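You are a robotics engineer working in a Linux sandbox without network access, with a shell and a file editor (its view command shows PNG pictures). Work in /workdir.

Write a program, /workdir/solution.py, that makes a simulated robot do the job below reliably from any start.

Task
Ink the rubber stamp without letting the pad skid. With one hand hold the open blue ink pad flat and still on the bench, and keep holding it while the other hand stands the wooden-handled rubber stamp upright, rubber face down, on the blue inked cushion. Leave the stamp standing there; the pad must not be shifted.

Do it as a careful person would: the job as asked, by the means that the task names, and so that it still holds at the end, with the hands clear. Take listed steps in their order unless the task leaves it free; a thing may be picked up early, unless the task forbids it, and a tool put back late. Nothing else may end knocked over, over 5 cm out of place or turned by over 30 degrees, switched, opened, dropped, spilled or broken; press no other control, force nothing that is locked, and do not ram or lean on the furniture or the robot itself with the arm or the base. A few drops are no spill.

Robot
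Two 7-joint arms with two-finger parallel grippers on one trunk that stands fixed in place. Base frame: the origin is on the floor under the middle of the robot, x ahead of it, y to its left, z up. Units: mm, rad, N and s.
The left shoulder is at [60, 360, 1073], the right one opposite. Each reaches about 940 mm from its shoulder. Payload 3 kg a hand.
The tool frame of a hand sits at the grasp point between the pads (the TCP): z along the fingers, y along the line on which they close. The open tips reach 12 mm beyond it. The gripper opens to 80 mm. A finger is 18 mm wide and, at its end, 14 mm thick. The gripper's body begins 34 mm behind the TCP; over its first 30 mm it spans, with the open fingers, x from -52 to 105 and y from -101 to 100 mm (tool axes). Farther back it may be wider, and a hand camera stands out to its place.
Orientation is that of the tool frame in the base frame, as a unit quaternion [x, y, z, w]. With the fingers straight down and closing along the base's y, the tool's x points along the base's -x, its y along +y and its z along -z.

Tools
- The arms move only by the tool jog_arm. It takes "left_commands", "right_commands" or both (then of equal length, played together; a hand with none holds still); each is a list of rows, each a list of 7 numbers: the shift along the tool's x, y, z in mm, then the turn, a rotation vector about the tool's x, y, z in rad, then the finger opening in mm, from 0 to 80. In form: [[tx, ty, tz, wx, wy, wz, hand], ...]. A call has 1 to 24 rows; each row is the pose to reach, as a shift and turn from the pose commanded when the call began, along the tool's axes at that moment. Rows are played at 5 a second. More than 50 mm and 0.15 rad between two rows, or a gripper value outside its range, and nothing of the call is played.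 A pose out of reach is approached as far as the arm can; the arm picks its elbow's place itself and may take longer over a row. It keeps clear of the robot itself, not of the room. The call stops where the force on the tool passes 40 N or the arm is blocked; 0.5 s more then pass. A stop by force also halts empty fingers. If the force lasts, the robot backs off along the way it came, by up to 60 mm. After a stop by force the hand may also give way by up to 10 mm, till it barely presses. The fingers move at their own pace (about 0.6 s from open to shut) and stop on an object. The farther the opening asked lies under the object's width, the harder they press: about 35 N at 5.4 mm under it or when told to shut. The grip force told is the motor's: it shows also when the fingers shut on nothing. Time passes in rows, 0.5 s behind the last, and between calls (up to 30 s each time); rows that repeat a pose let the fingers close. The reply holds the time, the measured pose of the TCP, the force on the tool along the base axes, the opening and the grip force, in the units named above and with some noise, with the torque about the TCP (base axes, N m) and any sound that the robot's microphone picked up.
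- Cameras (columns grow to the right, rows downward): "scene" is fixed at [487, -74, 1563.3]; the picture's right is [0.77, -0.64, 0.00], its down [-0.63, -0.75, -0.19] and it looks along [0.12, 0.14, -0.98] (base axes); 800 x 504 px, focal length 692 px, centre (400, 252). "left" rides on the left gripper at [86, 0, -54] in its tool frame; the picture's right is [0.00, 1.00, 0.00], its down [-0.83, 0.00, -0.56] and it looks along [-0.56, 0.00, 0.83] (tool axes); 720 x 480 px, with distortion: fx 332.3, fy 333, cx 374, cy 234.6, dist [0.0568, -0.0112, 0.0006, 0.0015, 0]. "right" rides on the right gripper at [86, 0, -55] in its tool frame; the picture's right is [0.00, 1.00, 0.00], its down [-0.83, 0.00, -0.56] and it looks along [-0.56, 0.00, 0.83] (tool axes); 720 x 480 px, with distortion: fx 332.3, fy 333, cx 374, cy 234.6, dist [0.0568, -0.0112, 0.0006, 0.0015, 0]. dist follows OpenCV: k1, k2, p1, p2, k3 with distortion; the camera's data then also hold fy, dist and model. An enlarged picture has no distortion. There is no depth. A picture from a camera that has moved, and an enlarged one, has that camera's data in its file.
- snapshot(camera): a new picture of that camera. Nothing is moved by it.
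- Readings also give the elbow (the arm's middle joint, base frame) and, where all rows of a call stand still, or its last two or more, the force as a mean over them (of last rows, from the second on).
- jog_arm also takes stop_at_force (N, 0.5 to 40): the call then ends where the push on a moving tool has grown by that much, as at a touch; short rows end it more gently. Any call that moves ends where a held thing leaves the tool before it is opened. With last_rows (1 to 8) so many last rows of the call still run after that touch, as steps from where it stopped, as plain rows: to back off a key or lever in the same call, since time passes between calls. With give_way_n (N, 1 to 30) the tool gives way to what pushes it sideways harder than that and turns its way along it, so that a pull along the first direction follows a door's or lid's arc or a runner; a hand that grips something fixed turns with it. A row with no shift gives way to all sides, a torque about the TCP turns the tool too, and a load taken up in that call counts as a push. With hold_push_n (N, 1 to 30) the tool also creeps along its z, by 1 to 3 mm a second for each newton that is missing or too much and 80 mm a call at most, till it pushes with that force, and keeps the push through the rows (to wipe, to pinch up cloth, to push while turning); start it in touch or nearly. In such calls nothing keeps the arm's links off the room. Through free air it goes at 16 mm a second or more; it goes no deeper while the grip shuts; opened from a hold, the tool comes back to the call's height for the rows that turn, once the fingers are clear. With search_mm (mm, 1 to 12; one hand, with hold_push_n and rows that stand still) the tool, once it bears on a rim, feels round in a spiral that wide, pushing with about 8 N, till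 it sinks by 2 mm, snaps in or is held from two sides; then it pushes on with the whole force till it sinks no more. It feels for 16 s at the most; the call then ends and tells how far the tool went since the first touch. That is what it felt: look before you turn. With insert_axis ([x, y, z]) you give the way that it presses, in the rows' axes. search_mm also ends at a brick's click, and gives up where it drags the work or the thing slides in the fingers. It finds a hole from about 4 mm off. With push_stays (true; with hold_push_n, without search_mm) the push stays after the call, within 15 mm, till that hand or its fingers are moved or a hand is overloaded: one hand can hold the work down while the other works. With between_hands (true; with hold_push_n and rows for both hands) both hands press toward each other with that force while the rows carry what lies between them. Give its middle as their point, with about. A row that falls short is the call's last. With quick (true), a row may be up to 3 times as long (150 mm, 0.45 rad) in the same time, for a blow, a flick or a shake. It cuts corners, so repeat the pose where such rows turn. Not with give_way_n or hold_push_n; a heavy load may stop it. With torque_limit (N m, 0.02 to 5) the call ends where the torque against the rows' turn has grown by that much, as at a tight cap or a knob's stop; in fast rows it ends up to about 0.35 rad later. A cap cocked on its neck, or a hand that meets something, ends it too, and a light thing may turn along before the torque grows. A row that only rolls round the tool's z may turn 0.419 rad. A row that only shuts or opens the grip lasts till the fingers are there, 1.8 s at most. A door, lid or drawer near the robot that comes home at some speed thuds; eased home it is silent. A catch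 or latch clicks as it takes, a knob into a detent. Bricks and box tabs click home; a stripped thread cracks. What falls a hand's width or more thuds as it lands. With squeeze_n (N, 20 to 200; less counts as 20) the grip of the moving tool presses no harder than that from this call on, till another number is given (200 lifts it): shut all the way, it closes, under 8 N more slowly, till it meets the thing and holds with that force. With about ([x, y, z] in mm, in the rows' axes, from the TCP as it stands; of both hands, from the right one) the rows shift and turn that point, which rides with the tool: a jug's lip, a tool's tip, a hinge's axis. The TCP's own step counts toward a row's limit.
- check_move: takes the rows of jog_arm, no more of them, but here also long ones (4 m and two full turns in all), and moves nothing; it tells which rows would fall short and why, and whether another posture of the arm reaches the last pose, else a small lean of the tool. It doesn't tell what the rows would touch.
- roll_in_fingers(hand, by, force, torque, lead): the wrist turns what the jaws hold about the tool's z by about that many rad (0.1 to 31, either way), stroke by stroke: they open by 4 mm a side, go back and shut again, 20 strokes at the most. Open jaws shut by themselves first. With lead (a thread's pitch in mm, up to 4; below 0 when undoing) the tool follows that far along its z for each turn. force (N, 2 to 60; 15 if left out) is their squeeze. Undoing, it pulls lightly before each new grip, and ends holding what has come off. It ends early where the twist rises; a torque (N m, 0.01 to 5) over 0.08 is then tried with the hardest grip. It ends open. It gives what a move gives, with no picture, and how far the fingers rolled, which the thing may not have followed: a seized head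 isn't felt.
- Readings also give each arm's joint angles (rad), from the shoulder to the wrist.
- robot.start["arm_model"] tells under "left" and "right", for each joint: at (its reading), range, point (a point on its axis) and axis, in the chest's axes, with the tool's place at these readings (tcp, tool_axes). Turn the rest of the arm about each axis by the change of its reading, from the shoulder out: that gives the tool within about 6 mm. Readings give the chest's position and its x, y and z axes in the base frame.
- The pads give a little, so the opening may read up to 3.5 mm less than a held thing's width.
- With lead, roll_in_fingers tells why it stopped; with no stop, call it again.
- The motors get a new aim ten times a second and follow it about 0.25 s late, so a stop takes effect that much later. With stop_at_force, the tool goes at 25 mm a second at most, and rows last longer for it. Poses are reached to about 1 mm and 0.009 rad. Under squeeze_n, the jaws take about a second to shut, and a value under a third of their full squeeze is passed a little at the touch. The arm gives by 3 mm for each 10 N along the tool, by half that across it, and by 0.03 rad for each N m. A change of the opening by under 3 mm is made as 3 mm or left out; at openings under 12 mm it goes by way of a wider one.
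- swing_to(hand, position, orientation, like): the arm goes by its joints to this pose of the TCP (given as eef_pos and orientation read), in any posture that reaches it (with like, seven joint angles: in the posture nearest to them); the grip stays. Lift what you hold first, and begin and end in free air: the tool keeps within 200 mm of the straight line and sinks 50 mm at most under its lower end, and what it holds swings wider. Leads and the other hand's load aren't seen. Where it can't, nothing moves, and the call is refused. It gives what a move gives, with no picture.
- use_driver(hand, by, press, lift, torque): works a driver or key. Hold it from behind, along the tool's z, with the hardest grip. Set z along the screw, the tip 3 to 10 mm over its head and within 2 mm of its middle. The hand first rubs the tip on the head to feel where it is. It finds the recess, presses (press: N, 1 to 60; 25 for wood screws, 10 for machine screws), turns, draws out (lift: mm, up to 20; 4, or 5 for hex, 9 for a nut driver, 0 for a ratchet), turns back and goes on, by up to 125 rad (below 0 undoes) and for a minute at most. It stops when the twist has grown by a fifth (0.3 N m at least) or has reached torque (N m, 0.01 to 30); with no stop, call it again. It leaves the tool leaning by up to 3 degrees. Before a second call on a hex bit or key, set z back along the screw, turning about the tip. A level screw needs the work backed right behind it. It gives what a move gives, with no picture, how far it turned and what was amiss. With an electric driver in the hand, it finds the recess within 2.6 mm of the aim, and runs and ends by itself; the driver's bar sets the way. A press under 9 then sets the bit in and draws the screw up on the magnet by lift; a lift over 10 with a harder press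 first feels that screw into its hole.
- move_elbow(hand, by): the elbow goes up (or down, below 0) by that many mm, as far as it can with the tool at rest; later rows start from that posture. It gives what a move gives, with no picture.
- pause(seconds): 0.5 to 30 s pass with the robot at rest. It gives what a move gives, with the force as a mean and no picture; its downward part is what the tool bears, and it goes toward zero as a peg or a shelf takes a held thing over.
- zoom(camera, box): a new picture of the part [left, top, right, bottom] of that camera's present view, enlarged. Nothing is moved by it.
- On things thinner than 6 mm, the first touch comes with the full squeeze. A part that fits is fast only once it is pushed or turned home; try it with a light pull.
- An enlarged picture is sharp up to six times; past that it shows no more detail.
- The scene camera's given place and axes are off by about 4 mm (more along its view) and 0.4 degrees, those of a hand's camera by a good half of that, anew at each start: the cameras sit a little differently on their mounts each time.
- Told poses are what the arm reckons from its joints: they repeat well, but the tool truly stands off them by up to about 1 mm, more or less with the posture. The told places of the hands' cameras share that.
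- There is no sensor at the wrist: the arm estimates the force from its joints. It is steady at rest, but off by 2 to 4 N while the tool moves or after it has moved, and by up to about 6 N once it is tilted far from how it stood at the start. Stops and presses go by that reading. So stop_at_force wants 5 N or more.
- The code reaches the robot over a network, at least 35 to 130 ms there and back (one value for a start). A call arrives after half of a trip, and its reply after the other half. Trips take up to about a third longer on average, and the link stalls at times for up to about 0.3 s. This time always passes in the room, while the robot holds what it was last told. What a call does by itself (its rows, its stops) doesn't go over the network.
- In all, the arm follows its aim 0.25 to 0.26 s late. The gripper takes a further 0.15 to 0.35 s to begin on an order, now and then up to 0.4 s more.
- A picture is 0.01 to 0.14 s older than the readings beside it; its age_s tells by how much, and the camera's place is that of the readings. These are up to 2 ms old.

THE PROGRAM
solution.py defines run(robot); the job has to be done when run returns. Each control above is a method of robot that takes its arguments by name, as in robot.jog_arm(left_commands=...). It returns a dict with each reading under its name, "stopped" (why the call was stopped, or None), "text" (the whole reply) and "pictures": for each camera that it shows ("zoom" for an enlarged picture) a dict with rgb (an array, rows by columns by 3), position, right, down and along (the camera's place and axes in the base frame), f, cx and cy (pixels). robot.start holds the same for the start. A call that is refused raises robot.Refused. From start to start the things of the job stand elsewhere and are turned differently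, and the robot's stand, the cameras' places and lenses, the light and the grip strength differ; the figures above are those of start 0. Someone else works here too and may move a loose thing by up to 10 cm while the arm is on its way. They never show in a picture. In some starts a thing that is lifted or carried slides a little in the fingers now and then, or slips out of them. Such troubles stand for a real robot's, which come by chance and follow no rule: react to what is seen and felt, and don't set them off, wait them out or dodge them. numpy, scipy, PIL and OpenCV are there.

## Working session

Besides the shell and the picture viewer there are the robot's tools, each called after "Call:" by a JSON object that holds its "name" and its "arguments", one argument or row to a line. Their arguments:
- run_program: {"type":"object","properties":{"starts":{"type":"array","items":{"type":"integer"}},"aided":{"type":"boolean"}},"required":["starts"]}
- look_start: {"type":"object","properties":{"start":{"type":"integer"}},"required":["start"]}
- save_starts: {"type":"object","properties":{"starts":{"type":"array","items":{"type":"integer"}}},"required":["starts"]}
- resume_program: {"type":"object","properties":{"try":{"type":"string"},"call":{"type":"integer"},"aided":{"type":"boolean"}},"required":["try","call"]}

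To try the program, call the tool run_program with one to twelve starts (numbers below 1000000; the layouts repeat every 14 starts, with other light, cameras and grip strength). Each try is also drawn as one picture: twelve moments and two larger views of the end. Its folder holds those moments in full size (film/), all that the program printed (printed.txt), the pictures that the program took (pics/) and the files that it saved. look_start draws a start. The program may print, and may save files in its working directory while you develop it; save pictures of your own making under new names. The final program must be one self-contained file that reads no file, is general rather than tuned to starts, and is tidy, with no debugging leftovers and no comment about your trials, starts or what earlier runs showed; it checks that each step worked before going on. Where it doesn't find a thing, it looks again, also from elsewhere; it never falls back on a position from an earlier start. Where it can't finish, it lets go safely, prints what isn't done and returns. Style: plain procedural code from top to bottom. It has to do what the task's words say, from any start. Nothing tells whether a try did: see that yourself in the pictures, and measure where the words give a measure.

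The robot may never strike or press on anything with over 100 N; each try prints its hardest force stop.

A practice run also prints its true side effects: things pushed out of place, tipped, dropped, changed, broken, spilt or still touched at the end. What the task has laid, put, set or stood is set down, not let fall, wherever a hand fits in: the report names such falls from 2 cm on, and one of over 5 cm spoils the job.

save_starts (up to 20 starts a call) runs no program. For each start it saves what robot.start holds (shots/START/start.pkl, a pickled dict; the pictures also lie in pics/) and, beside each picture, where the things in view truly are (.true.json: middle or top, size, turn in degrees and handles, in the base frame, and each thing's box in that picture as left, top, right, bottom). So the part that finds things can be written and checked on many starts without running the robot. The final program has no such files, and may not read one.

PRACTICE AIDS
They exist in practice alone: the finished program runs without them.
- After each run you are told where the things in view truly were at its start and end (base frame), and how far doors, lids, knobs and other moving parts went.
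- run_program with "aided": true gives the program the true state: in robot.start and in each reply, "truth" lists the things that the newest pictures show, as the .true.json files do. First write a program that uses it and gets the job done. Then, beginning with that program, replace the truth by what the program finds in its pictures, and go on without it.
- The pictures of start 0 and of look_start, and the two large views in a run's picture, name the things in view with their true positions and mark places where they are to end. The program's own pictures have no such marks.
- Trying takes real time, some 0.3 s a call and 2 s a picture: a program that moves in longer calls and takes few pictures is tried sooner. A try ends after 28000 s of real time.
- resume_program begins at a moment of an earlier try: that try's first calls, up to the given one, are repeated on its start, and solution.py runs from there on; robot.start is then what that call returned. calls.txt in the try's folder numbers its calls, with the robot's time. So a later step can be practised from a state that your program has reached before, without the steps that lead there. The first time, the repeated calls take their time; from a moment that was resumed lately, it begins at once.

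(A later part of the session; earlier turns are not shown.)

Call:
{"name": "run_program", "arguments": {
  "starts": [9],
  "aided": true
}}

```text
start 9: the program ran to its end; ended at 28 s after 16 calls; force stops 0; side effects: stamp is still touched; picture: runs/006_start9/film.png
truly, at the start (base frame, mm): ink pad middle [729.0, -18.0, 728.0], turned 107.0 degrees; rubber stamp middle [681.0, 209.0, 759.0], turned 120.0 degrees; ink pad top [764.0, -7.0, 734.0], turned 107.0 degrees; marker pen middle [800.0, -260.0, 729.0], turned 0.0 degrees; based vacuum jug middle [683.0, -498.0, 841.0], turned 78.0 degrees
truly, at the end (base frame, mm): ink pad middle [746.0, 37.0, 728.0], turned 116.0 degrees; rubber stamp middle [704.0, 99.0, 789.0], turned 110.0 degrees; ink pad top [779.0, 53.0, 734.0], turned 116.0 degrees; marker pen middle [800.0, -260.0, 729.0], turned 0.0 degrees; socket wrench middle [1000.0, 60.0, 756.0], turned -10.0 degrees
truly, parts that move: jug lid turns from 0 (shut) to 70 (open) degrees: 0 at the start, 0 to 0 on the way, 0 at the end
    fit blue [763.3  -8.  713.8] yaw 108 tilt 0.0 c 0.94 moved [-0.1 -0.3  3.4] err [-0.7 -1.  -6.2] yaw 0.5
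    fit blue [765.4 -12.9 719. ] yaw 107 tilt 0.0 c 0.91 moved [ 1.  -0.6 -1. ] err [ 1.4 -5.9 -1. ] yaw 0.2
    fit blue [764.5  -8.1 718.8] yaw 107 tilt 0.0 c 0.94 moved [-0.3 -0.   0.3] err [ 0.5 -1.1 -1.2] yaw 0.2
[1] check: every row is in reach
PLAN left cost 33 pick [-88.  20.] set [-102.   20.] hold [48. 24.] [-35.  90.  18.] goal [ 0.  0. 14.] aside [-60. 104.   0.] bench 718.8
[2] 8.9 r n10 [430.6, -449.9, 1049.8] F[-0.4, -0.6, 0.4] w79.9 g0.1   
[3] 13.2 l n18 [682.2, 218.7, 844.9] F[-0.5, 0.0, -0.4] w79.9 g0.0   
    fit wood [679.8 206.6 718.3] yaw 118 tilt 0.0 c 0.91 moved [-2.8  1.2 -0.5] err [-1.2 -2.4 -1.7] yaw -2 true tilt 0
[5] 15.5 l n7 [678.8, 207.7, 781.8] F[-1.3, -0.2, 0.5] w79.9 g0.0   
    fit wood [680.7 205.8 717.8] yaw 118 tilt 0.0 c 0.76 moved [ 0.9 -0.8 -0.5] err [-0.3 -3.2 -2.2] yaw -2 true tilt 0
[7] 16.5 l n1 [681.4, 207.1, 780.5] F[-1.8, 0.1, -0.4] w79.9 g0.0   
[8] 18.4 l n3 [681.6, 207.0, 780.6] F[-0.1, 0.7, -1.0] w30.3 g27.9   
[9] 19.8 l n4 [681.0, 206.5, 810.3] F[0.3, 0.2, -0.6] w30.3 g27.8   
[10] 21.6 l n5 [703.9, 96.8, 811.0] F[-0.5, 0.2, -1.7] w30.3 g28.1   
[11] 25.0 r n14 [686.4, -68.4, 861.3] F[-0.5, -1.7, 0.8] w79.9 g0.1   
    fit blue [764.7  -6.7 718. ] yaw 107 tilt 0.0 c 0.96 moved [1.5 1.3 0.2] err [ 0.7  0.3 -2. ] yaw 0.0
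[13] 27.3 r n3 [687.7, -67.0, 780.2] F[-0.4, -0.3, 1.2] w79.9 g0.1   
    fit blue [893.5 144.6 680.1] yaw 113 tilt 0.0 c 0.49 moved [128.7 151.3 -37.9] err [114.5  91.6 -39.9] yaw -3.1
    fit blue [779.1   7.  679.2] yaw 115 tilt 0.0 c 0.52 moved [ 14.4  13.7 -38.7] err [  0.1 -46.  -40.8] yaw -1.0
    fit blue [778.3  52.8 708.6] yaw 116 tilt 0.0 c 0.93 moved [13.5 59.5 -9.4] err [ -0.7  -0.2 -11.4] yaw -0.1
Setback: the pad has been moved
```

```bash
cd /workdir; cat > dev/mont.py <<'EOF'
import sys,glob
from PIL import Image, ImageDraw
fs=sys.argv[2:]; n=len(fs); c=int(sys.argv[1]); w=1440//c; h=w*2//3
M=Image.new('RGB',(w*c,h*((n+c-1)//c)))
for k,f in enumerate(fs):
    im=Image.open(f).convert('RGB').resize((w,h),Image.LANCZOS); ImageDraw.Draw(im).text((3,3),f.replace('runs/',''),fill=(255,255,0),font_size=13); M.paste(im,((k%c)*w,(k//c)*h))
M.save('/workdir/pics/a.png')
EOF
python3 dev/mont.py 3 runs/006_start9/fit0[4-9].jpg
```

```text
(no output)
```

View /workdir/pics/a.png

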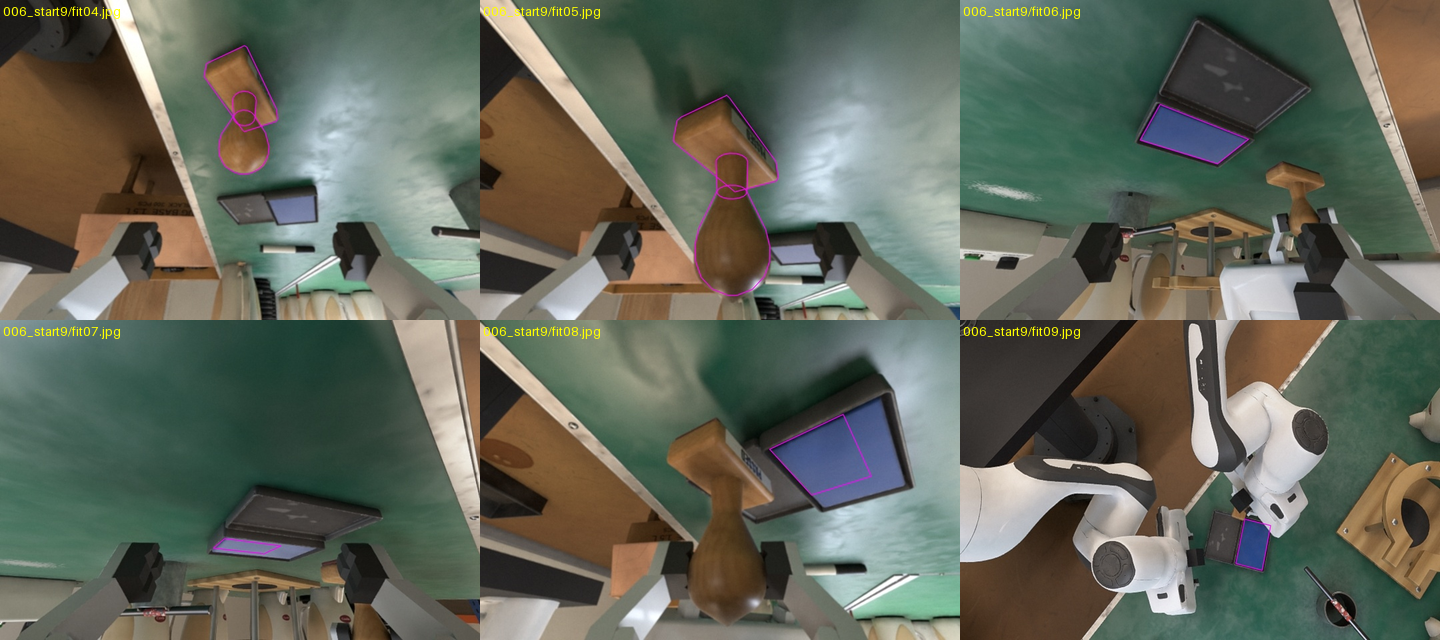

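```bash
cd /workdir && cat dev/p1_see.py
```

```text
"""Hold the open ink pad down with one hand and stand the rubber stamp on its cushion with the other.

Lengths are in mm, angles in rad, forces in N. A pose is a pair (position, rotation matrix).
"""
import cv2
import numpy as np
from scipy import ndimage
from scipy.optimize import minimize
from scipy.spatial import cKDTree
from scipy.spatial.distance import cdist
from scipy.spatial.transform import Rotation

UP = np.array([0.0, 0.0, 1.0])
HANDS = ("left", "right")
CIRCLE = np.radians(np.arange(0, 360, 15))

# The pad's frame lies on the bench under the cushion's middle: x along the hinge, y toward the lid.
CUSHION_HALF = np.array([50.6, 31.5])
CUSHION_TOP = 14.0
PAD_HALF = np.array([55.0, 72.0])
LID_MIDDLE = 72.0
LID_FLOOR = 4.0
CUSHION_SHAPE = [np.array([[*CUSHION_HALF * (i, j), CUSHION_TOP] for i in (-1, 1) for j in (-1, 1)])]

# The stamp's frame lies in the middle of its rubber face: x along the block, z up the handle.
KNOB = np.array([0.0, 0.0, 62.0])
KNOB_WIDTH = 32.0
BLOCK = np.array([[x * i, y * j, z] for i in (-1, 1) for j in (-1, 1) for x, y, z in
                  [(29, 14, 0), (31, 14.5, 4), (29.5, 16, 4), (31, 14.5, 16), (29.5, 16, 16), (29.5, 14.5, 18)]])
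NECK, PEAR = (np.array([[r * np.cos(a), r * np.sin(a), z] for z, r in profile
                        for a in np.arange(16) * np.pi / 8])
              for profile in ([(17, 8.8), (35, 7.5)],
                              [(35, 7.5), (54, 15), (61, 16), (67, 15.2), (72, 12.7), (76, 8), (78, 2)]))
STAMP_SHAPE = [BLOCK, NECK, PEAR]

CELL = 5.0
GRID_X, GRID_Y = np.arange(300, 1200, CELL), np.arange(-750, 750, CELL)


# ---------------------------------------------------------------- geometry

def turn(axis, angle):
    return Rotation.from_euler(axis, angle).as_matrix()


def yaw_of(rot):
    return np.arctan2(rot[1, 0], rot[0, 0])


def tilt_of(rot):
    return np.arccos(np.clip(rot[2, 2], -1, 1))


def angle_between(a, b):
    return Rotation.from_matrix(a.T @ b).magnitude()


def to_base(pose, points):
    return pose[0] + np.asarray(points) @ pose[1].T


def to_local(pose, points):
    return (np.asarray(points) - pose[0]) @ pose[1]


def compose(a, b):
    return to_base(a, b[0]), a[1] @ b[1]


def inverse(pose):
    return -pose[0] @ pose[1], pose[1].T


def shifted(pose, by):
    return pose[0] + by, pose[1]


# ---------------------------------------------------------------- seeing

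def ramp(value, low, high):
    return np.clip((value - low) / (high - low), 0, 1)


def read_view(picture):
    """A picture with maps of how wooden, ink blue, bench green and grey each pixel is."""
    r, g, b = cv2.split(cv2.GaussianBlur(picture["rgb"].astype(np.float32), (0, 0), 0.7))
    total = r + g + b + 30
    wood = ramp((r - (g + b) / 2) / total, 0.02, 0.08)
    blue = ramp((b - g) / total, 0.05, 0.085)
    green = ramp((g - r) / total, 0.01, 0.04) * (1 - blue)
    grey = (1 - wood) * (1 - blue) * (1 - green)
    blue *= ramp((b - g) / (cv2.dilate(b - g, np.ones((7, 7))).clip(1)), 0.2, 0.7)
    return dict(picture, wood=wood, blue=blue, green=green, grey=grey)


def project(view, points):
    """Pixels of points in the base frame; what lies behind the camera lands far off the picture."""
    ray = np.asarray(points) - view["position"]
    depth = np.maximum(ray @ view["along"], 1e-3)
    x, y = np.clip(ray @ view["right"] / depth, -2, 2), np.clip(ray @ view["down"] / depth, -2, 2)
    k1, k2, p1, p2, k3 = view.get("dist", np.zeros(5))
    r2 = x * x + y * y
    gain = 1 + r2 * (k1 + r2 * (k2 + r2 * k3))
    x, y = (x * gain + 2 * p1 * x * y + p2 * (r2 + 2 * x * x),
            y * gain + 2 * p2 * x * y + p1 * (r2 + 2 * y * y))
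    return np.stack([view["f"] * x + view["cx"], view.get("fy", view["f"]) * y + view["cy"]], -1)


def rays(view, pixels):
    lens = np.array([[view["f"], 0, view["cx"]], [0, view.get("fy", view["f"]), view["cy"]], [0, 0, 1]])
    flat = cv2.undistortPoints(np.asarray(pixels, float).reshape(-1, 1, 2), lens,
                               np.asarray(view.get("dist", np.zeros(5)), float))[:, 0]
    return view["along"] + flat @ np.array([view["right"], view["down"]])


def sample(view, image, points):
    """The image's values where the points show, nan outside the picture."""
    u, v = np.moveaxis(project(view, points), -1, 0)
    return ndimage.map_coordinates(image, [v, u], order=1, cval=np.nan)


def fit_shape(view, colour, shape, pose, free, about=np.zeros(3), size=110):
    """Move a shape's outline onto the patch of a colour, starting at pose.

    free holds the first search step for x, y, z and for turns about the base's axes (0: fixed).
    Returns the pose and its contrast: 1 where all inside has the colour and nothing around has.
    """
    points, cuts = np.vstack(shape) - about, np.cumsum([len(part) for part in shape])[:-1]
    pivot, free = to_base(pose, about), np.array(free, float)
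    pixels = project(view, to_base(pose, points + about))
    scale = size / max(np.ptp(pixels, axis=0).max(), 1)
    corner = (pixels.min(0) + pixels.max(0)) / 2 - size / scale
    warp = np.column_stack([scale * np.eye(2), -scale * corner])
    patch = cv2.warpAffine(view[colour], warp, (2 * size, 2 * size))
    brush = cv2.getStructuringElement(cv2.MORPH_ELLIPSE, (size // 14 * 2 + 1,) * 2)

    def posed(steps):
        change = np.zeros(6)
        change[free > 0] = steps * free[free > 0]
        return pivot + change[:3], Rotation.from_rotvec(change[3:]).as_matrix() @ pose[1]

    def contrast(steps):
        mask = np.zeros(patch.shape, np.uint8)
        for part in np.split((project(view, to_base(posed(steps), points)) - corner) * scale, cuts):
            cv2.fillConvexPoly(mask, cv2.convexHull(np.int32(part * 16)), 1, cv2.LINE_8, 4)
        return cv2.mean(patch, mask)[0] - cv2.mean(patch, cv2.dilate(mask, brush) - mask)[0]

    steps = np.zeros(np.count_nonzero(free))
    for reach in (1.0, -0.4) if len(steps) else ():
        simplex = np.vstack([steps, steps + reach * np.eye(len(steps))])
        steps = minimize(lambda s: -contrast(s), steps, method="Nelder-Mead", options=dict(
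            initial_simplex=simplex, xatol=0.04, fatol=0.002, maxfev=60 * len(steps))).x
    position, rot = posed(steps)
    return (position - rot @ about, rot), contrast(steps)


def lid_greyness(view, pad):
    spots = [[x, LID_MIDDLE + y, LID_FLOOR] for x in range(-45, 46, 9) for y in range(-10, 27, 6)]
    return np.nan_to_num(sample(view, view["grey"], to_base(pad, spots)), nan=0.5).mean()


def find_pad(view, bench=None):
    """The pad's pose from its blue cushion and the grey lid beside it, or None."""
    patches = cv2.morphologyEx(np.uint8(view["blue"] > 0.5), cv2.MORPH_OPEN, np.ones((3, 3)))
    best, best_contrast = None, 0.7
    for outline in cv2.findContours(patches, cv2.RETR_EXTERNAL, cv2.CHAIN_APPROX_SIMPLE)[0]:
        sight = rays(view, outline)
        if cv2.contourArea(outline) < 250 or sight[:, 2].max() > -0.15:
            continue
        middle, sides, angle = cv2.minAreaRect(np.float32(sight[:, :2] / -sight[:, 2:]))
        drop = np.sqrt(4 * CUSHION_HALF.prod() / (sides[0] * sides[1]))
        if bench is not None:
            drop = view["position"][2] - bench - CUSHION_TOP
        guess = (view["position"] + drop * np.array([*middle, -1]) - CUSHION_TOP * UP,
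                 turn("z", np.radians(angle + (90 if sides[1] > sides[0] else 0))))
        pad, contrast = fit_shape(view, "blue", CUSHION_SHAPE, guess, [3, 3, 6, 0, 0, 0.05], size=200)
        flipped = pad[0], pad[1] @ turn("z", np.pi)
        lead = lid_greyness(view, pad) - lid_greyness(view, flipped)
        if contrast > best_contrast and abs(lead) > 0.25:
            best, best_contrast = (pad if lead > 0 else flipped), contrast
    return best


def grid(heights):
    """Points over the whole reach of the arms, by x, y and height."""
    return np.stack(np.meshgrid(GRID_X, GRID_Y, heights, indexing="ij"), -1)


def grid_value(table, points):
    points = np.asarray(points)
    index = [(points[..., 0] - GRID_X[0]) / CELL, (points[..., 1] - GRID_Y[0]) / CELL]
    return ndimage.map_coordinates(table, np.reshape(index, (2, -1)), order=1).reshape(points.shape[:-1])


def map_bench(views, bench):
    """For each cell of the grid, how far it lies inside the green bench top."""
    cells = grid([bench])[:, :, 0]
    green = np.any([sample(view, view["green"], cells) > 0.9 for view in views], 0)
    labels, count = ndimage.label(ndimage.binary_opening(green, np.ones((5, 5))))
    top = np.zeros(green.shape, np.uint8)
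    if count:
        largest = labels == 1 + np.argmax(np.bincount(labels.ravel())[1:])
        cv2.fillConvexPoly(top, cv2.convexHull(cv2.findNonZero(np.uint8(largest))), 1)
    return CELL * (ndimage.distance_transform_edt(top) - ndimage.distance_transform_edt(1 - top))


def find_stamp(view, bench, inside):
    """The best match for the stamp on the bench, standing or lying: its pose and contrast."""
    cells = grid([bench + 15])[:, :, 0]
    wood = np.nan_to_num(sample(view, view["wood"], cells)) * (inside > 0)
    spot = ndimage.gaussian_filter(wood, 13 / CELL) - ndimage.gaussian_filter(wood, 45 / CELL)
    peaks = (spot == ndimage.maximum_filter(spot, 11)) & (spot > 0.25)
    standing = [(0.0, turn("z", yaw)) for yaw in np.arange(6) * np.pi / 6]
    lying = [[(lift, turn("z", yaw) @ fallen) for yaw in np.arange(12) * np.pi / 6]
             for lift, fallen in ((16.0, turn("x", np.pi / 2)), (30.0, turn("y", 1.84)))]
    best = None, 0.0
    for cell in cells[peaks][np.argsort(-spot[peaks])[:6]]:
        sight = cell - view["position"]
        for ways in (standing, *lying):
            guesses = []
            for lift, rot in ways:
                middle = rot @ [0, 0, 26]
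                place = cell + sight * (bench + lift + middle[2] - cell[2]) / sight[2] - middle
                guesses.append(fit_shape(view, "wood", STAMP_SHAPE, (place, rot), np.zeros(6), size=60))
            guess = max(guesses, key=lambda match: match[1])[0]
            match = fit_shape(view, "wood", STAMP_SHAPE, guess, [6, 6, 0, 0, 0, 0.25], KNOB / 2, size=70)
            best = max(best, match, key=lambda match: match[1])
    return best
```

```bash
cd /workdir && cat dev/p2_arm.py dev/p3_plan.py
```

```text
# ---------------------------------------------------------------- the arms' shape and reach

FINGERS_DOWN = np.diag([-1.0, 1.0, -1.0])
YAW_FROM = {"left": np.radians(-245), "right": np.radians(-115)}

# Balls (x, y, z, radius) that wrap the right hand and one shut finger, in the tool frame. The left is mirrored.
HAND_BALLS = np.array(
    [[0, y, -54, 26] for y in range(-80, 81, 20)]
    + [[0, y, -84, 32 - abs(y) / 13] for y in range(-81, 82, 27)]
    + [[-39, y, z, 17] for y in (-11, 11) for z in (-55, -75)]
    + [[95, 0, -65, 24], [68, 0, -78, 13], [46, 0, -87, 13]]
    + [[0, -70, -130, 29], [0, -45, -132, 32], [0, 60, -110, 17], [0, 88, -106, 19]]
    + [[0, 0, z, 48] for z in (-135, -165, -200, -235)], float)
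FINGER_BALLS = np.array([[0, 7, 3, 13], [0, 13, -13, 14], [0, 19, -27, 15]], float)
ARM_RADII = np.array([58, 62, 60, 56, 56, 68, 70, 72, 75], float)


def tool_rot(yaw, pitch):
    """Fingers down, turned by yaw; a positive pitch leans the hand back over its camera."""
    return Rotation.from_euler("ZY", np.stack(np.broadcast_arrays(yaw, -pitch), -1)).as_matrix() @ FINGERS_DOWN


def tool_angles(hand, rot):
    """Yaw, -pitch and roll of a tool; the yaw is counted within the span that this wrist can turn."""
    angles = Rotation.from_matrix(rot @ FINGERS_DOWN).as_euler("ZYX")
    angles[..., 0] = YAW_FROM[hand] + (angles[..., 0] - YAW_FROM[hand]) % (2 * np.pi)
    return angles


def between(hand, start, end, shares):
    """Poses on the straight way from start to end, turning the way round that the wrist can."""
    shares = np.asarray(shares, float)[:, None]
    first, last = tool_angles(hand, start[1]), tool_angles(hand, end[1])
    rots = Rotation.from_euler("ZYX", first + shares * (last - first)).as_matrix() @ FINGERS_DOWN
    return start[0] + shares * (end[0] - start[0]), rots


def read_arm(start, hand):
    model = {key: np.array(value, float) for key, value in start["arm_model"][hand].items()}
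    chest, axes = np.array(start["chest position"]), np.array(start["chest axes"])
    return dict(hand=hand, at=model["at"], range=model["range"], axis=model["axis"] @ axes,
                point=chest + model["point"] @ axes, tcp=chest + model["tcp"] @ axes,
                tool=(model["tool_axes"] @ axes).T)


def forward(arm, joints):
    """For rows of joint angles: the tool's positions and rotations, and each joint's point and axis."""
    rot, shift = np.tile(np.eye(3), (len(joints), 1, 1)), np.zeros((len(joints), 3))
    points, axes = [], []
    for point, axis, change in zip(arm["point"], arm["axis"], (joints - arm["at"]).T):
        points.append(rot @ point + shift)
        axes.append(rot @ axis)
        rot = rot @ Rotation.from_rotvec(change[:, None] * axis).as_matrix()
        shift = points[-1] - rot @ point
    return rot @ arm["tcp"] + shift, rot @ arm["tool"], np.stack(points, 1), np.stack(axes, 1)


def solve_arm(arm, positions, rots):
    """Joint angles for tool poses, and a cost that grows near the arm's limits (inf: out of reach)."""
    low, high = arm["range"].T + [[0.12], [-0.12]]
    low[3] = 0.62
    sight = positions - arm["point"][0]
    bearing = np.arctan2(sight[:, 1], sight[:, 0])
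    joints = np.tile([0, 0.8, 0, 1.6, 0, 0.7, 0], (len(positions), 1))
    joints[:, 0] = bearing * np.sign(arm["axis"][0, 2])
    joints[:, 6] = (tool_angles(arm["hand"], rots)[:, 0] - bearing) * np.sign(-arm["axis"][0, 2])
    for _ in range(22):
        joints = joints.clip(low, high)
        position, rot, points, axes = forward(arm, joints)
        error = np.hstack([(positions - position) / 300,
                           Rotation.from_matrix(rots @ rot.transpose(0, 2, 1)).as_rotvec()])
        rates = np.concatenate([np.cross(axes, position[:, None] - points) / 300, axes], 2)
        pull = (rates @ error[..., None])[..., 0]
        rates[((joints <= low) & (pull < 0)) | ((joints >= high) & (pull > 0))] = 0
        step = (rates @ np.linalg.solve(rates.transpose(0, 2, 1) @ rates + 0.003 * np.eye(6), error[..., None]))[..., 0]
        joints = joints + step / np.maximum(1, np.abs(step).max(1, keepdims=True) / 0.4)
    joints = joints.clip(low, high)
    room = np.minimum(joints - low, high - joints)
    cost = 25 * ((0.35 - room).clip(0) / 0.35).sum(1) + 3 * np.abs(joints[:, 2])
    return joints, np.where(np.linalg.norm(error, axis=1) < 0.006, cost, np.inf)


def arm_balls(arm, joints, opening):
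    """Balls that wrap the hand, wrist and forearm at rows of joint angles."""
    position, rot, points, axes = forward(arm, joints)
    mirror, finger = np.sign(arm["axis"][0, 2]), FINGER_BALLS + [0, opening / 2, 0, 0]
    hand = np.vstack([HAND_BALLS * [1, mirror, 1, 1], finger, finger * [1, -1, 1, 1]])
    elbow, wrist, side = points[:, 3], points[:, 4], axes[:, 5] * mirror
    back = axes[:, 4] * np.sign(np.sum(axes[:, 4] * (elbow - wrist), 1, keepdims=True))
    links = [(wrist + position - 207 * rot[:, :, 2]) / 2, wrist, wrist + 72 * side,
             *(wrist + 72 * side + length * back for length in (70, 140)),
             *(wrist + length * back for length in (210, 280)), (wrist + 300 * back + elbow) / 2, elbow]
    centres = np.hstack([position[:, None] + hand[:, :3] @ rot.transpose(0, 2, 1), np.stack(links, 1)])
    radii = np.broadcast_to(np.concatenate([hand[:, 3], ARM_RADII]), centres.shape[:2])
    return np.dstack([centres, radii])


def gaps(these, those):
    """The least distance between each set of balls in these and each set in those."""
    flat = those.reshape(-1, 4)
    return np.array([(cdist(balls[:, :3], flat[:, :3]) - balls[:, 3:] - flat[:, 3]).min(0)
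                     .reshape(len(those), -1).min(1) for balls in these])


def stamp_balls(stamp):
    spots = [[-18, 0, 9], [0, 0, 9], [18, 0, 9], [0, 0, 36], KNOB]
    return np.column_stack([to_base(stamp, spots), [21, 18, 21, 12, 17]])[None]


def map_clutter(views, arms, readings, bench, inside, pad, stamp):
    """Points where other things may stand: no camera sees the bench or the floor through them."""
    heights = np.arange(12, 260, 16.0)
    cells = grid(bench + heights)[::2, ::2]
    robot = np.vstack([arm_balls(arms[hand], np.array([readings[hand + "_joint angles"]]), 80)[0]
                       for hand in HANDS])
    taken, free = np.zeros(cells.shape[:3], bool), np.zeros(cells.shape[:3], bool)
    for view in views:
        hidden = np.zeros(view["green"].shape, np.float32)
        for ball, pixel in zip(robot, project(view, robot[:, :3])):
            depth = (ball[:3] - view["position"]) @ view["along"]
            if depth > 1.5 * ball[3] + 20:
                cv2.circle(hidden, np.int32(pixel), int(1.3 * ball[3] * view["f"] / depth), 1, -1)
        sight = cells - view["position"]
        landing = cells + sight * (bench - cells[..., 2:]) / sight[..., 2:].clip(None, -1)
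        shows = sample(view, hidden, cells) < 0.5
        doubt = np.ones((2 * int(0.007 * view["f"]) + 1,) * 2)
        green = sample(view, cv2.erode(view["green"], doubt), cells) > 0.3
        floor = (grid_value(inside, landing) < 10) & (landing[..., 0] < cells[..., 0])
        free |= shows & (green | floor & (sample(view, view["wood"], cells) > 0.5))
        taken |= shows & (sample(view, view["green"], cells) < 0.3)
    taken &= ~free & (inside[::2, ::2, None] > 20)
    taken &= np.any(np.abs(to_local(pad, cells)[..., :2] - [0, LID_MIDDLE / 2]) > [75, 92], -1)
    taken &= np.linalg.norm(cells[..., :2] - to_base(stamp, KNOB / 2)[:2], axis=-1) > 60
    for level in np.flatnonzero(heights > 85):
        taken[..., level] &= ndimage.binary_dilation(
            ndimage.binary_erosion(taken[..., level - 1] & taken[..., level], np.ones((5, 5))), np.ones((5, 5)))
    return cells[taken]


# ---------------------------------------------------------------- planning

CARRY_HEIGHT = 30.0
TRAVEL_HEIGHT = 125.0
RELEASE_OPENING = 56.0
PARK = {"left": (np.array([430.0, 450.0, 1050.0]), FINGERS_DOWN),
        "right": (np.array([430.0, -450.0, 1050.0]), FINGERS_DOWN)}
HAND_CORNERS = np.array([[x, y * side, z] for side in (-1, 1) for x, y, z in
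                         [(20, 101, -34), (-20, 101, -34), (-52, 21, -44), (100, 14, -48), (114, 14, -67)]], float)


def other(hand):
    return HANDS[hand == "left"]


def over_pad(pad, points, margin):
    return np.all(np.abs(to_local(pad, points)[..., :2] - [0, LID_MIDDLE / 2]) < PAD_HALF + margin, -1)


def judge(job, hand, positions, rots, opening):
    """The cost of each tool pose (reach, limits, other things, the bench) and the arm's balls there."""
    joints, cost = solve_arm(job["arms"][hand], positions, rots)
    balls = arm_balls(job["arms"][hand], joints, opening)
    room = (job["clutter"].query(balls[..., :3], distance_upper_bound=110)[0] - balls[..., 3]).min(1)
    corners = positions[:, None] + HAND_CORNERS @ rots.transpose(0, 2, 1)
    too_low = corners[..., 2] < job["bench"] + 15 + 9 * over_pad(job["pad"], corners, 5)
    return cost + (25 - room).clip(0) + 4 * (5 - room).clip(0) + np.where(too_low.any(1), np.inf, 0), balls


def judge_way(job, hand, poses, opening):
    legs = [between(hand, a, b, np.linspace(0, 1, 7)) for a, b in zip(poses, poses[1:])]
    cost, balls = judge(job, hand, *map(np.concatenate, zip(*legs)), opening)
    return cost.max(), balls


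def gap_cost(gap):
    return np.where(gap < 4, np.inf, (35 - gap).clip(0) + 4 * (18 - gap).clip(0))


def before_grasp(pick):
    return shifted(pick, 30 * UP - 35 * pick[1][:, 2])


def list_grasps(job, hand):
    """Ways to take the stamp by its knob and stand it on the cushion: cost, grasp, goal and the arm's balls."""
    pad, stamp = job["pad"], job["stamp"]
    yaws, leans = (a.ravel() for a in np.meshgrid(CIRCLE, np.radians([-45, -35, -22, -10, 0, 10, 20, 30, 38, 45])))
    rots = tool_rot(yaws, leans)
    places = KNOB - 1.5 * UP - 3 * rots[:, :, 2]
    pick_cost, _ = judge(job, hand, to_base(stamp, places), stamp[1] @ rots, 80)
    pick_yaws = tool_angles(hand, stamp[1] @ rots)[:, 0]
    pick_cost += 2 * np.abs(pick_yaws) + 25 * leans ** 2
    options = []
    for along in (-10, 0, 10):
        middle = np.array([along, 0, CUSHION_TOP])
        set_cost, balls = judge(job, hand, to_base(pad, middle + places), pad[1] @ rots, RELEASE_OPENING)
        set_yaws = tool_angles(hand, pad[1] @ rots)[:, 0]
        for i in np.flatnonzero(np.isfinite(set_cost)):
            twists = yaws[i] - yaws
            askew = np.abs(np.sin(twists))
            costs = pick_cost + 4 * np.abs(pick_yaws - set_yaws[i]) + 70 * askew
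            costs[(askew > 0.3) | (leans != leans[i])] = np.inf
            k = costs.argmin()
            goal = middle, turn("z", twists[k])
            options.append((costs[k] + set_cost[i] + 0.8 * abs(along), (places[k], rots[k]), goal, balls[i]))
    return cheapest(options, 160)


def list_holds(job, hand):
    """Ways to press both fingertips on the pad's open lid: cost, hold and the arm's balls."""
    pad = job["pad"]
    xs, ys, yaws, leans = (a.ravel() for a in np.meshgrid(
        [-33, 0, 33], LID_MIDDLE + np.array([-12, 0, 14]), CIRCLE, np.radians([-40, -32, -20, -8, 4, 15, 24])))
    spots = np.column_stack([xs, ys, LID_FLOOR + 7 * np.abs(np.sin(leans))])
    rots = tool_rot(yaws, leans)
    places = spots - 12 * rots[:, :, 2]
    cost, balls = judge(job, hand, to_base(pad, places), pad[1] @ rots, 0)
    cost += 25 * leans ** 2 + 2 * np.abs(tool_angles(hand, pad[1] @ rots)[:, 0]) + 0.1 * np.hypot(xs, ys - LID_MIDDLE)
    cost += 8 * (8 - grid_value(job["inside"], to_base(pad, spots))).clip(0)
    cost += gap_cost(gaps(stamp_balls(shifted(pad, CUSHION_TOP * UP)), balls)[0] - 5)
    return cheapest(zip(cost, zip(places, rots), balls), 450)


def cheapest(options, count):
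    return sorted((option for option in options if np.isfinite(option[0])), key=lambda option: option[0])[:count]


def list_pairs(job, stamper):
    """The best grasps and holds such that both hands fit side by side at the pad."""
    grasps, holds = list_grasps(job, stamper), list_holds(job, other(stamper))
    if not grasps or not holds:
        return []
    costs = gap_cost(gaps(np.array([grasp[-1] for grasp in grasps]), np.array([hold[-1] for hold in holds])))
    costs += np.add.outer([grasp[0] for grasp in grasps], [hold[0] for hold in holds])
    return [dict(cost=costs[i, j], stamper=stamper, holder=other(stamper),
                 grasp=grasps[i][1], goal=grasps[i][2], hold=holds[j][1])
            for i in np.argsort(costs.min(1))[:8] for j in np.argsort(costs[i])[:5:4] if np.isfinite(costs[i, j])]


def add_ways(job, plan):
    """Choose where the stamp waits beside the pad while the other hand comes, and add the cost of all ways."""
    stamper, holder, pad = plan["stamper"], plan["holder"], job["pad"]
    pick, hold = compose(job["stamp"], plan["grasp"]), compose(pad, plan["hold"])
    goal = compose(pad, plan["goal"])
    over = shifted(compose(goal, plan["grasp"]), (CARRY_HEIGHT - CUSHION_TOP) * UP)
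    parked = judge_way(job, holder, [PARK[holder]] * 2, 80)[1][:1]
    holding = judge_way(job, holder, [hold, hold], 0)[1][:1]
    fetch_cost, fetch = judge_way(job, stamper, [PARK[stamper], shifted(pick, TRAVEL_HEIGHT * UP),
                                                 before_grasp(pick), pick], 80)
    come_cost, come = judge_way(job, holder, [PARK[holder], shifted(hold, TRAVEL_HEIGHT * UP), hold], 0)
    common = plan["cost"] + 0.5 * (fetch_cost + come_cost) + gap_cost(gaps(parked, fetch).min() - 10)
    best = dict(plan, cost=np.inf)
    for angle, distance in ((angle, distance) for angle in CIRCLE[::2] for distance in (120, 170)):
        aside = distance * np.array([np.cos(angle), np.sin(angle), 0])
        foot, wait = goal[0] + aside, shifted(over, aside)
        if over_pad(pad, foot, 45) or grid_value(job["inside"], foot) < 40 or not np.isfinite(common):
            continue
        carry_cost, carry = judge_way(job, stamper, [shifted(pick, CARRY_HEIGHT * UP), wait, over], KNOB_WIDTH)
        leave_cost, leave = judge_way(job, stamper, leaving(over, aside), RELEASE_OPENING)
        trail = np.linspace(job["stamp"][0] + CARRY_HEIGHT * UP, foot, 12)
        cost = (common + 0.5 * max(carry_cost, leave_cost) + 2 * max(0, 45 - job["clutter"].query(trail)[0].min())
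                + 0.04 * (np.linalg.norm(wait[0] - pick[0]) + distance)
                + gap_cost(min(gaps(carry[7:8], come).min() - 10, gaps(parked, carry).min() - 10))
                + 0.5 * gap_cost(min(gaps(holding, carry[7:]).min(), gaps(holding, leave).min())))
        if cost < best["cost"]:
            best = dict(plan, cost=cost, aside=aside)
    return best


def leaving(pose, aside):
    """The way of the open hand off the knob, and then out from beside the other hand."""
    backed = shifted(pose, -42 * pose[1][:, 2])
    return [pose, backed, shifted(backed, 0.3 * aside + 25 * UP), shifted(backed, aside + 70 * UP)]


def list_plans(job):
    plans = []
    for pair in sorted(list_pairs(job, "left") + list_pairs(job, "right"), key=lambda pair: pair["cost"]):
        if len(plans) >= 5 and pair["cost"] + 15 > min(plan["cost"] for plan in plans):
            break
        plans.append(add_ways(job, pair))
    return sorted((plan for plan in plans if np.isfinite(plan["cost"])), key=lambda plan: plan["cost"])
```

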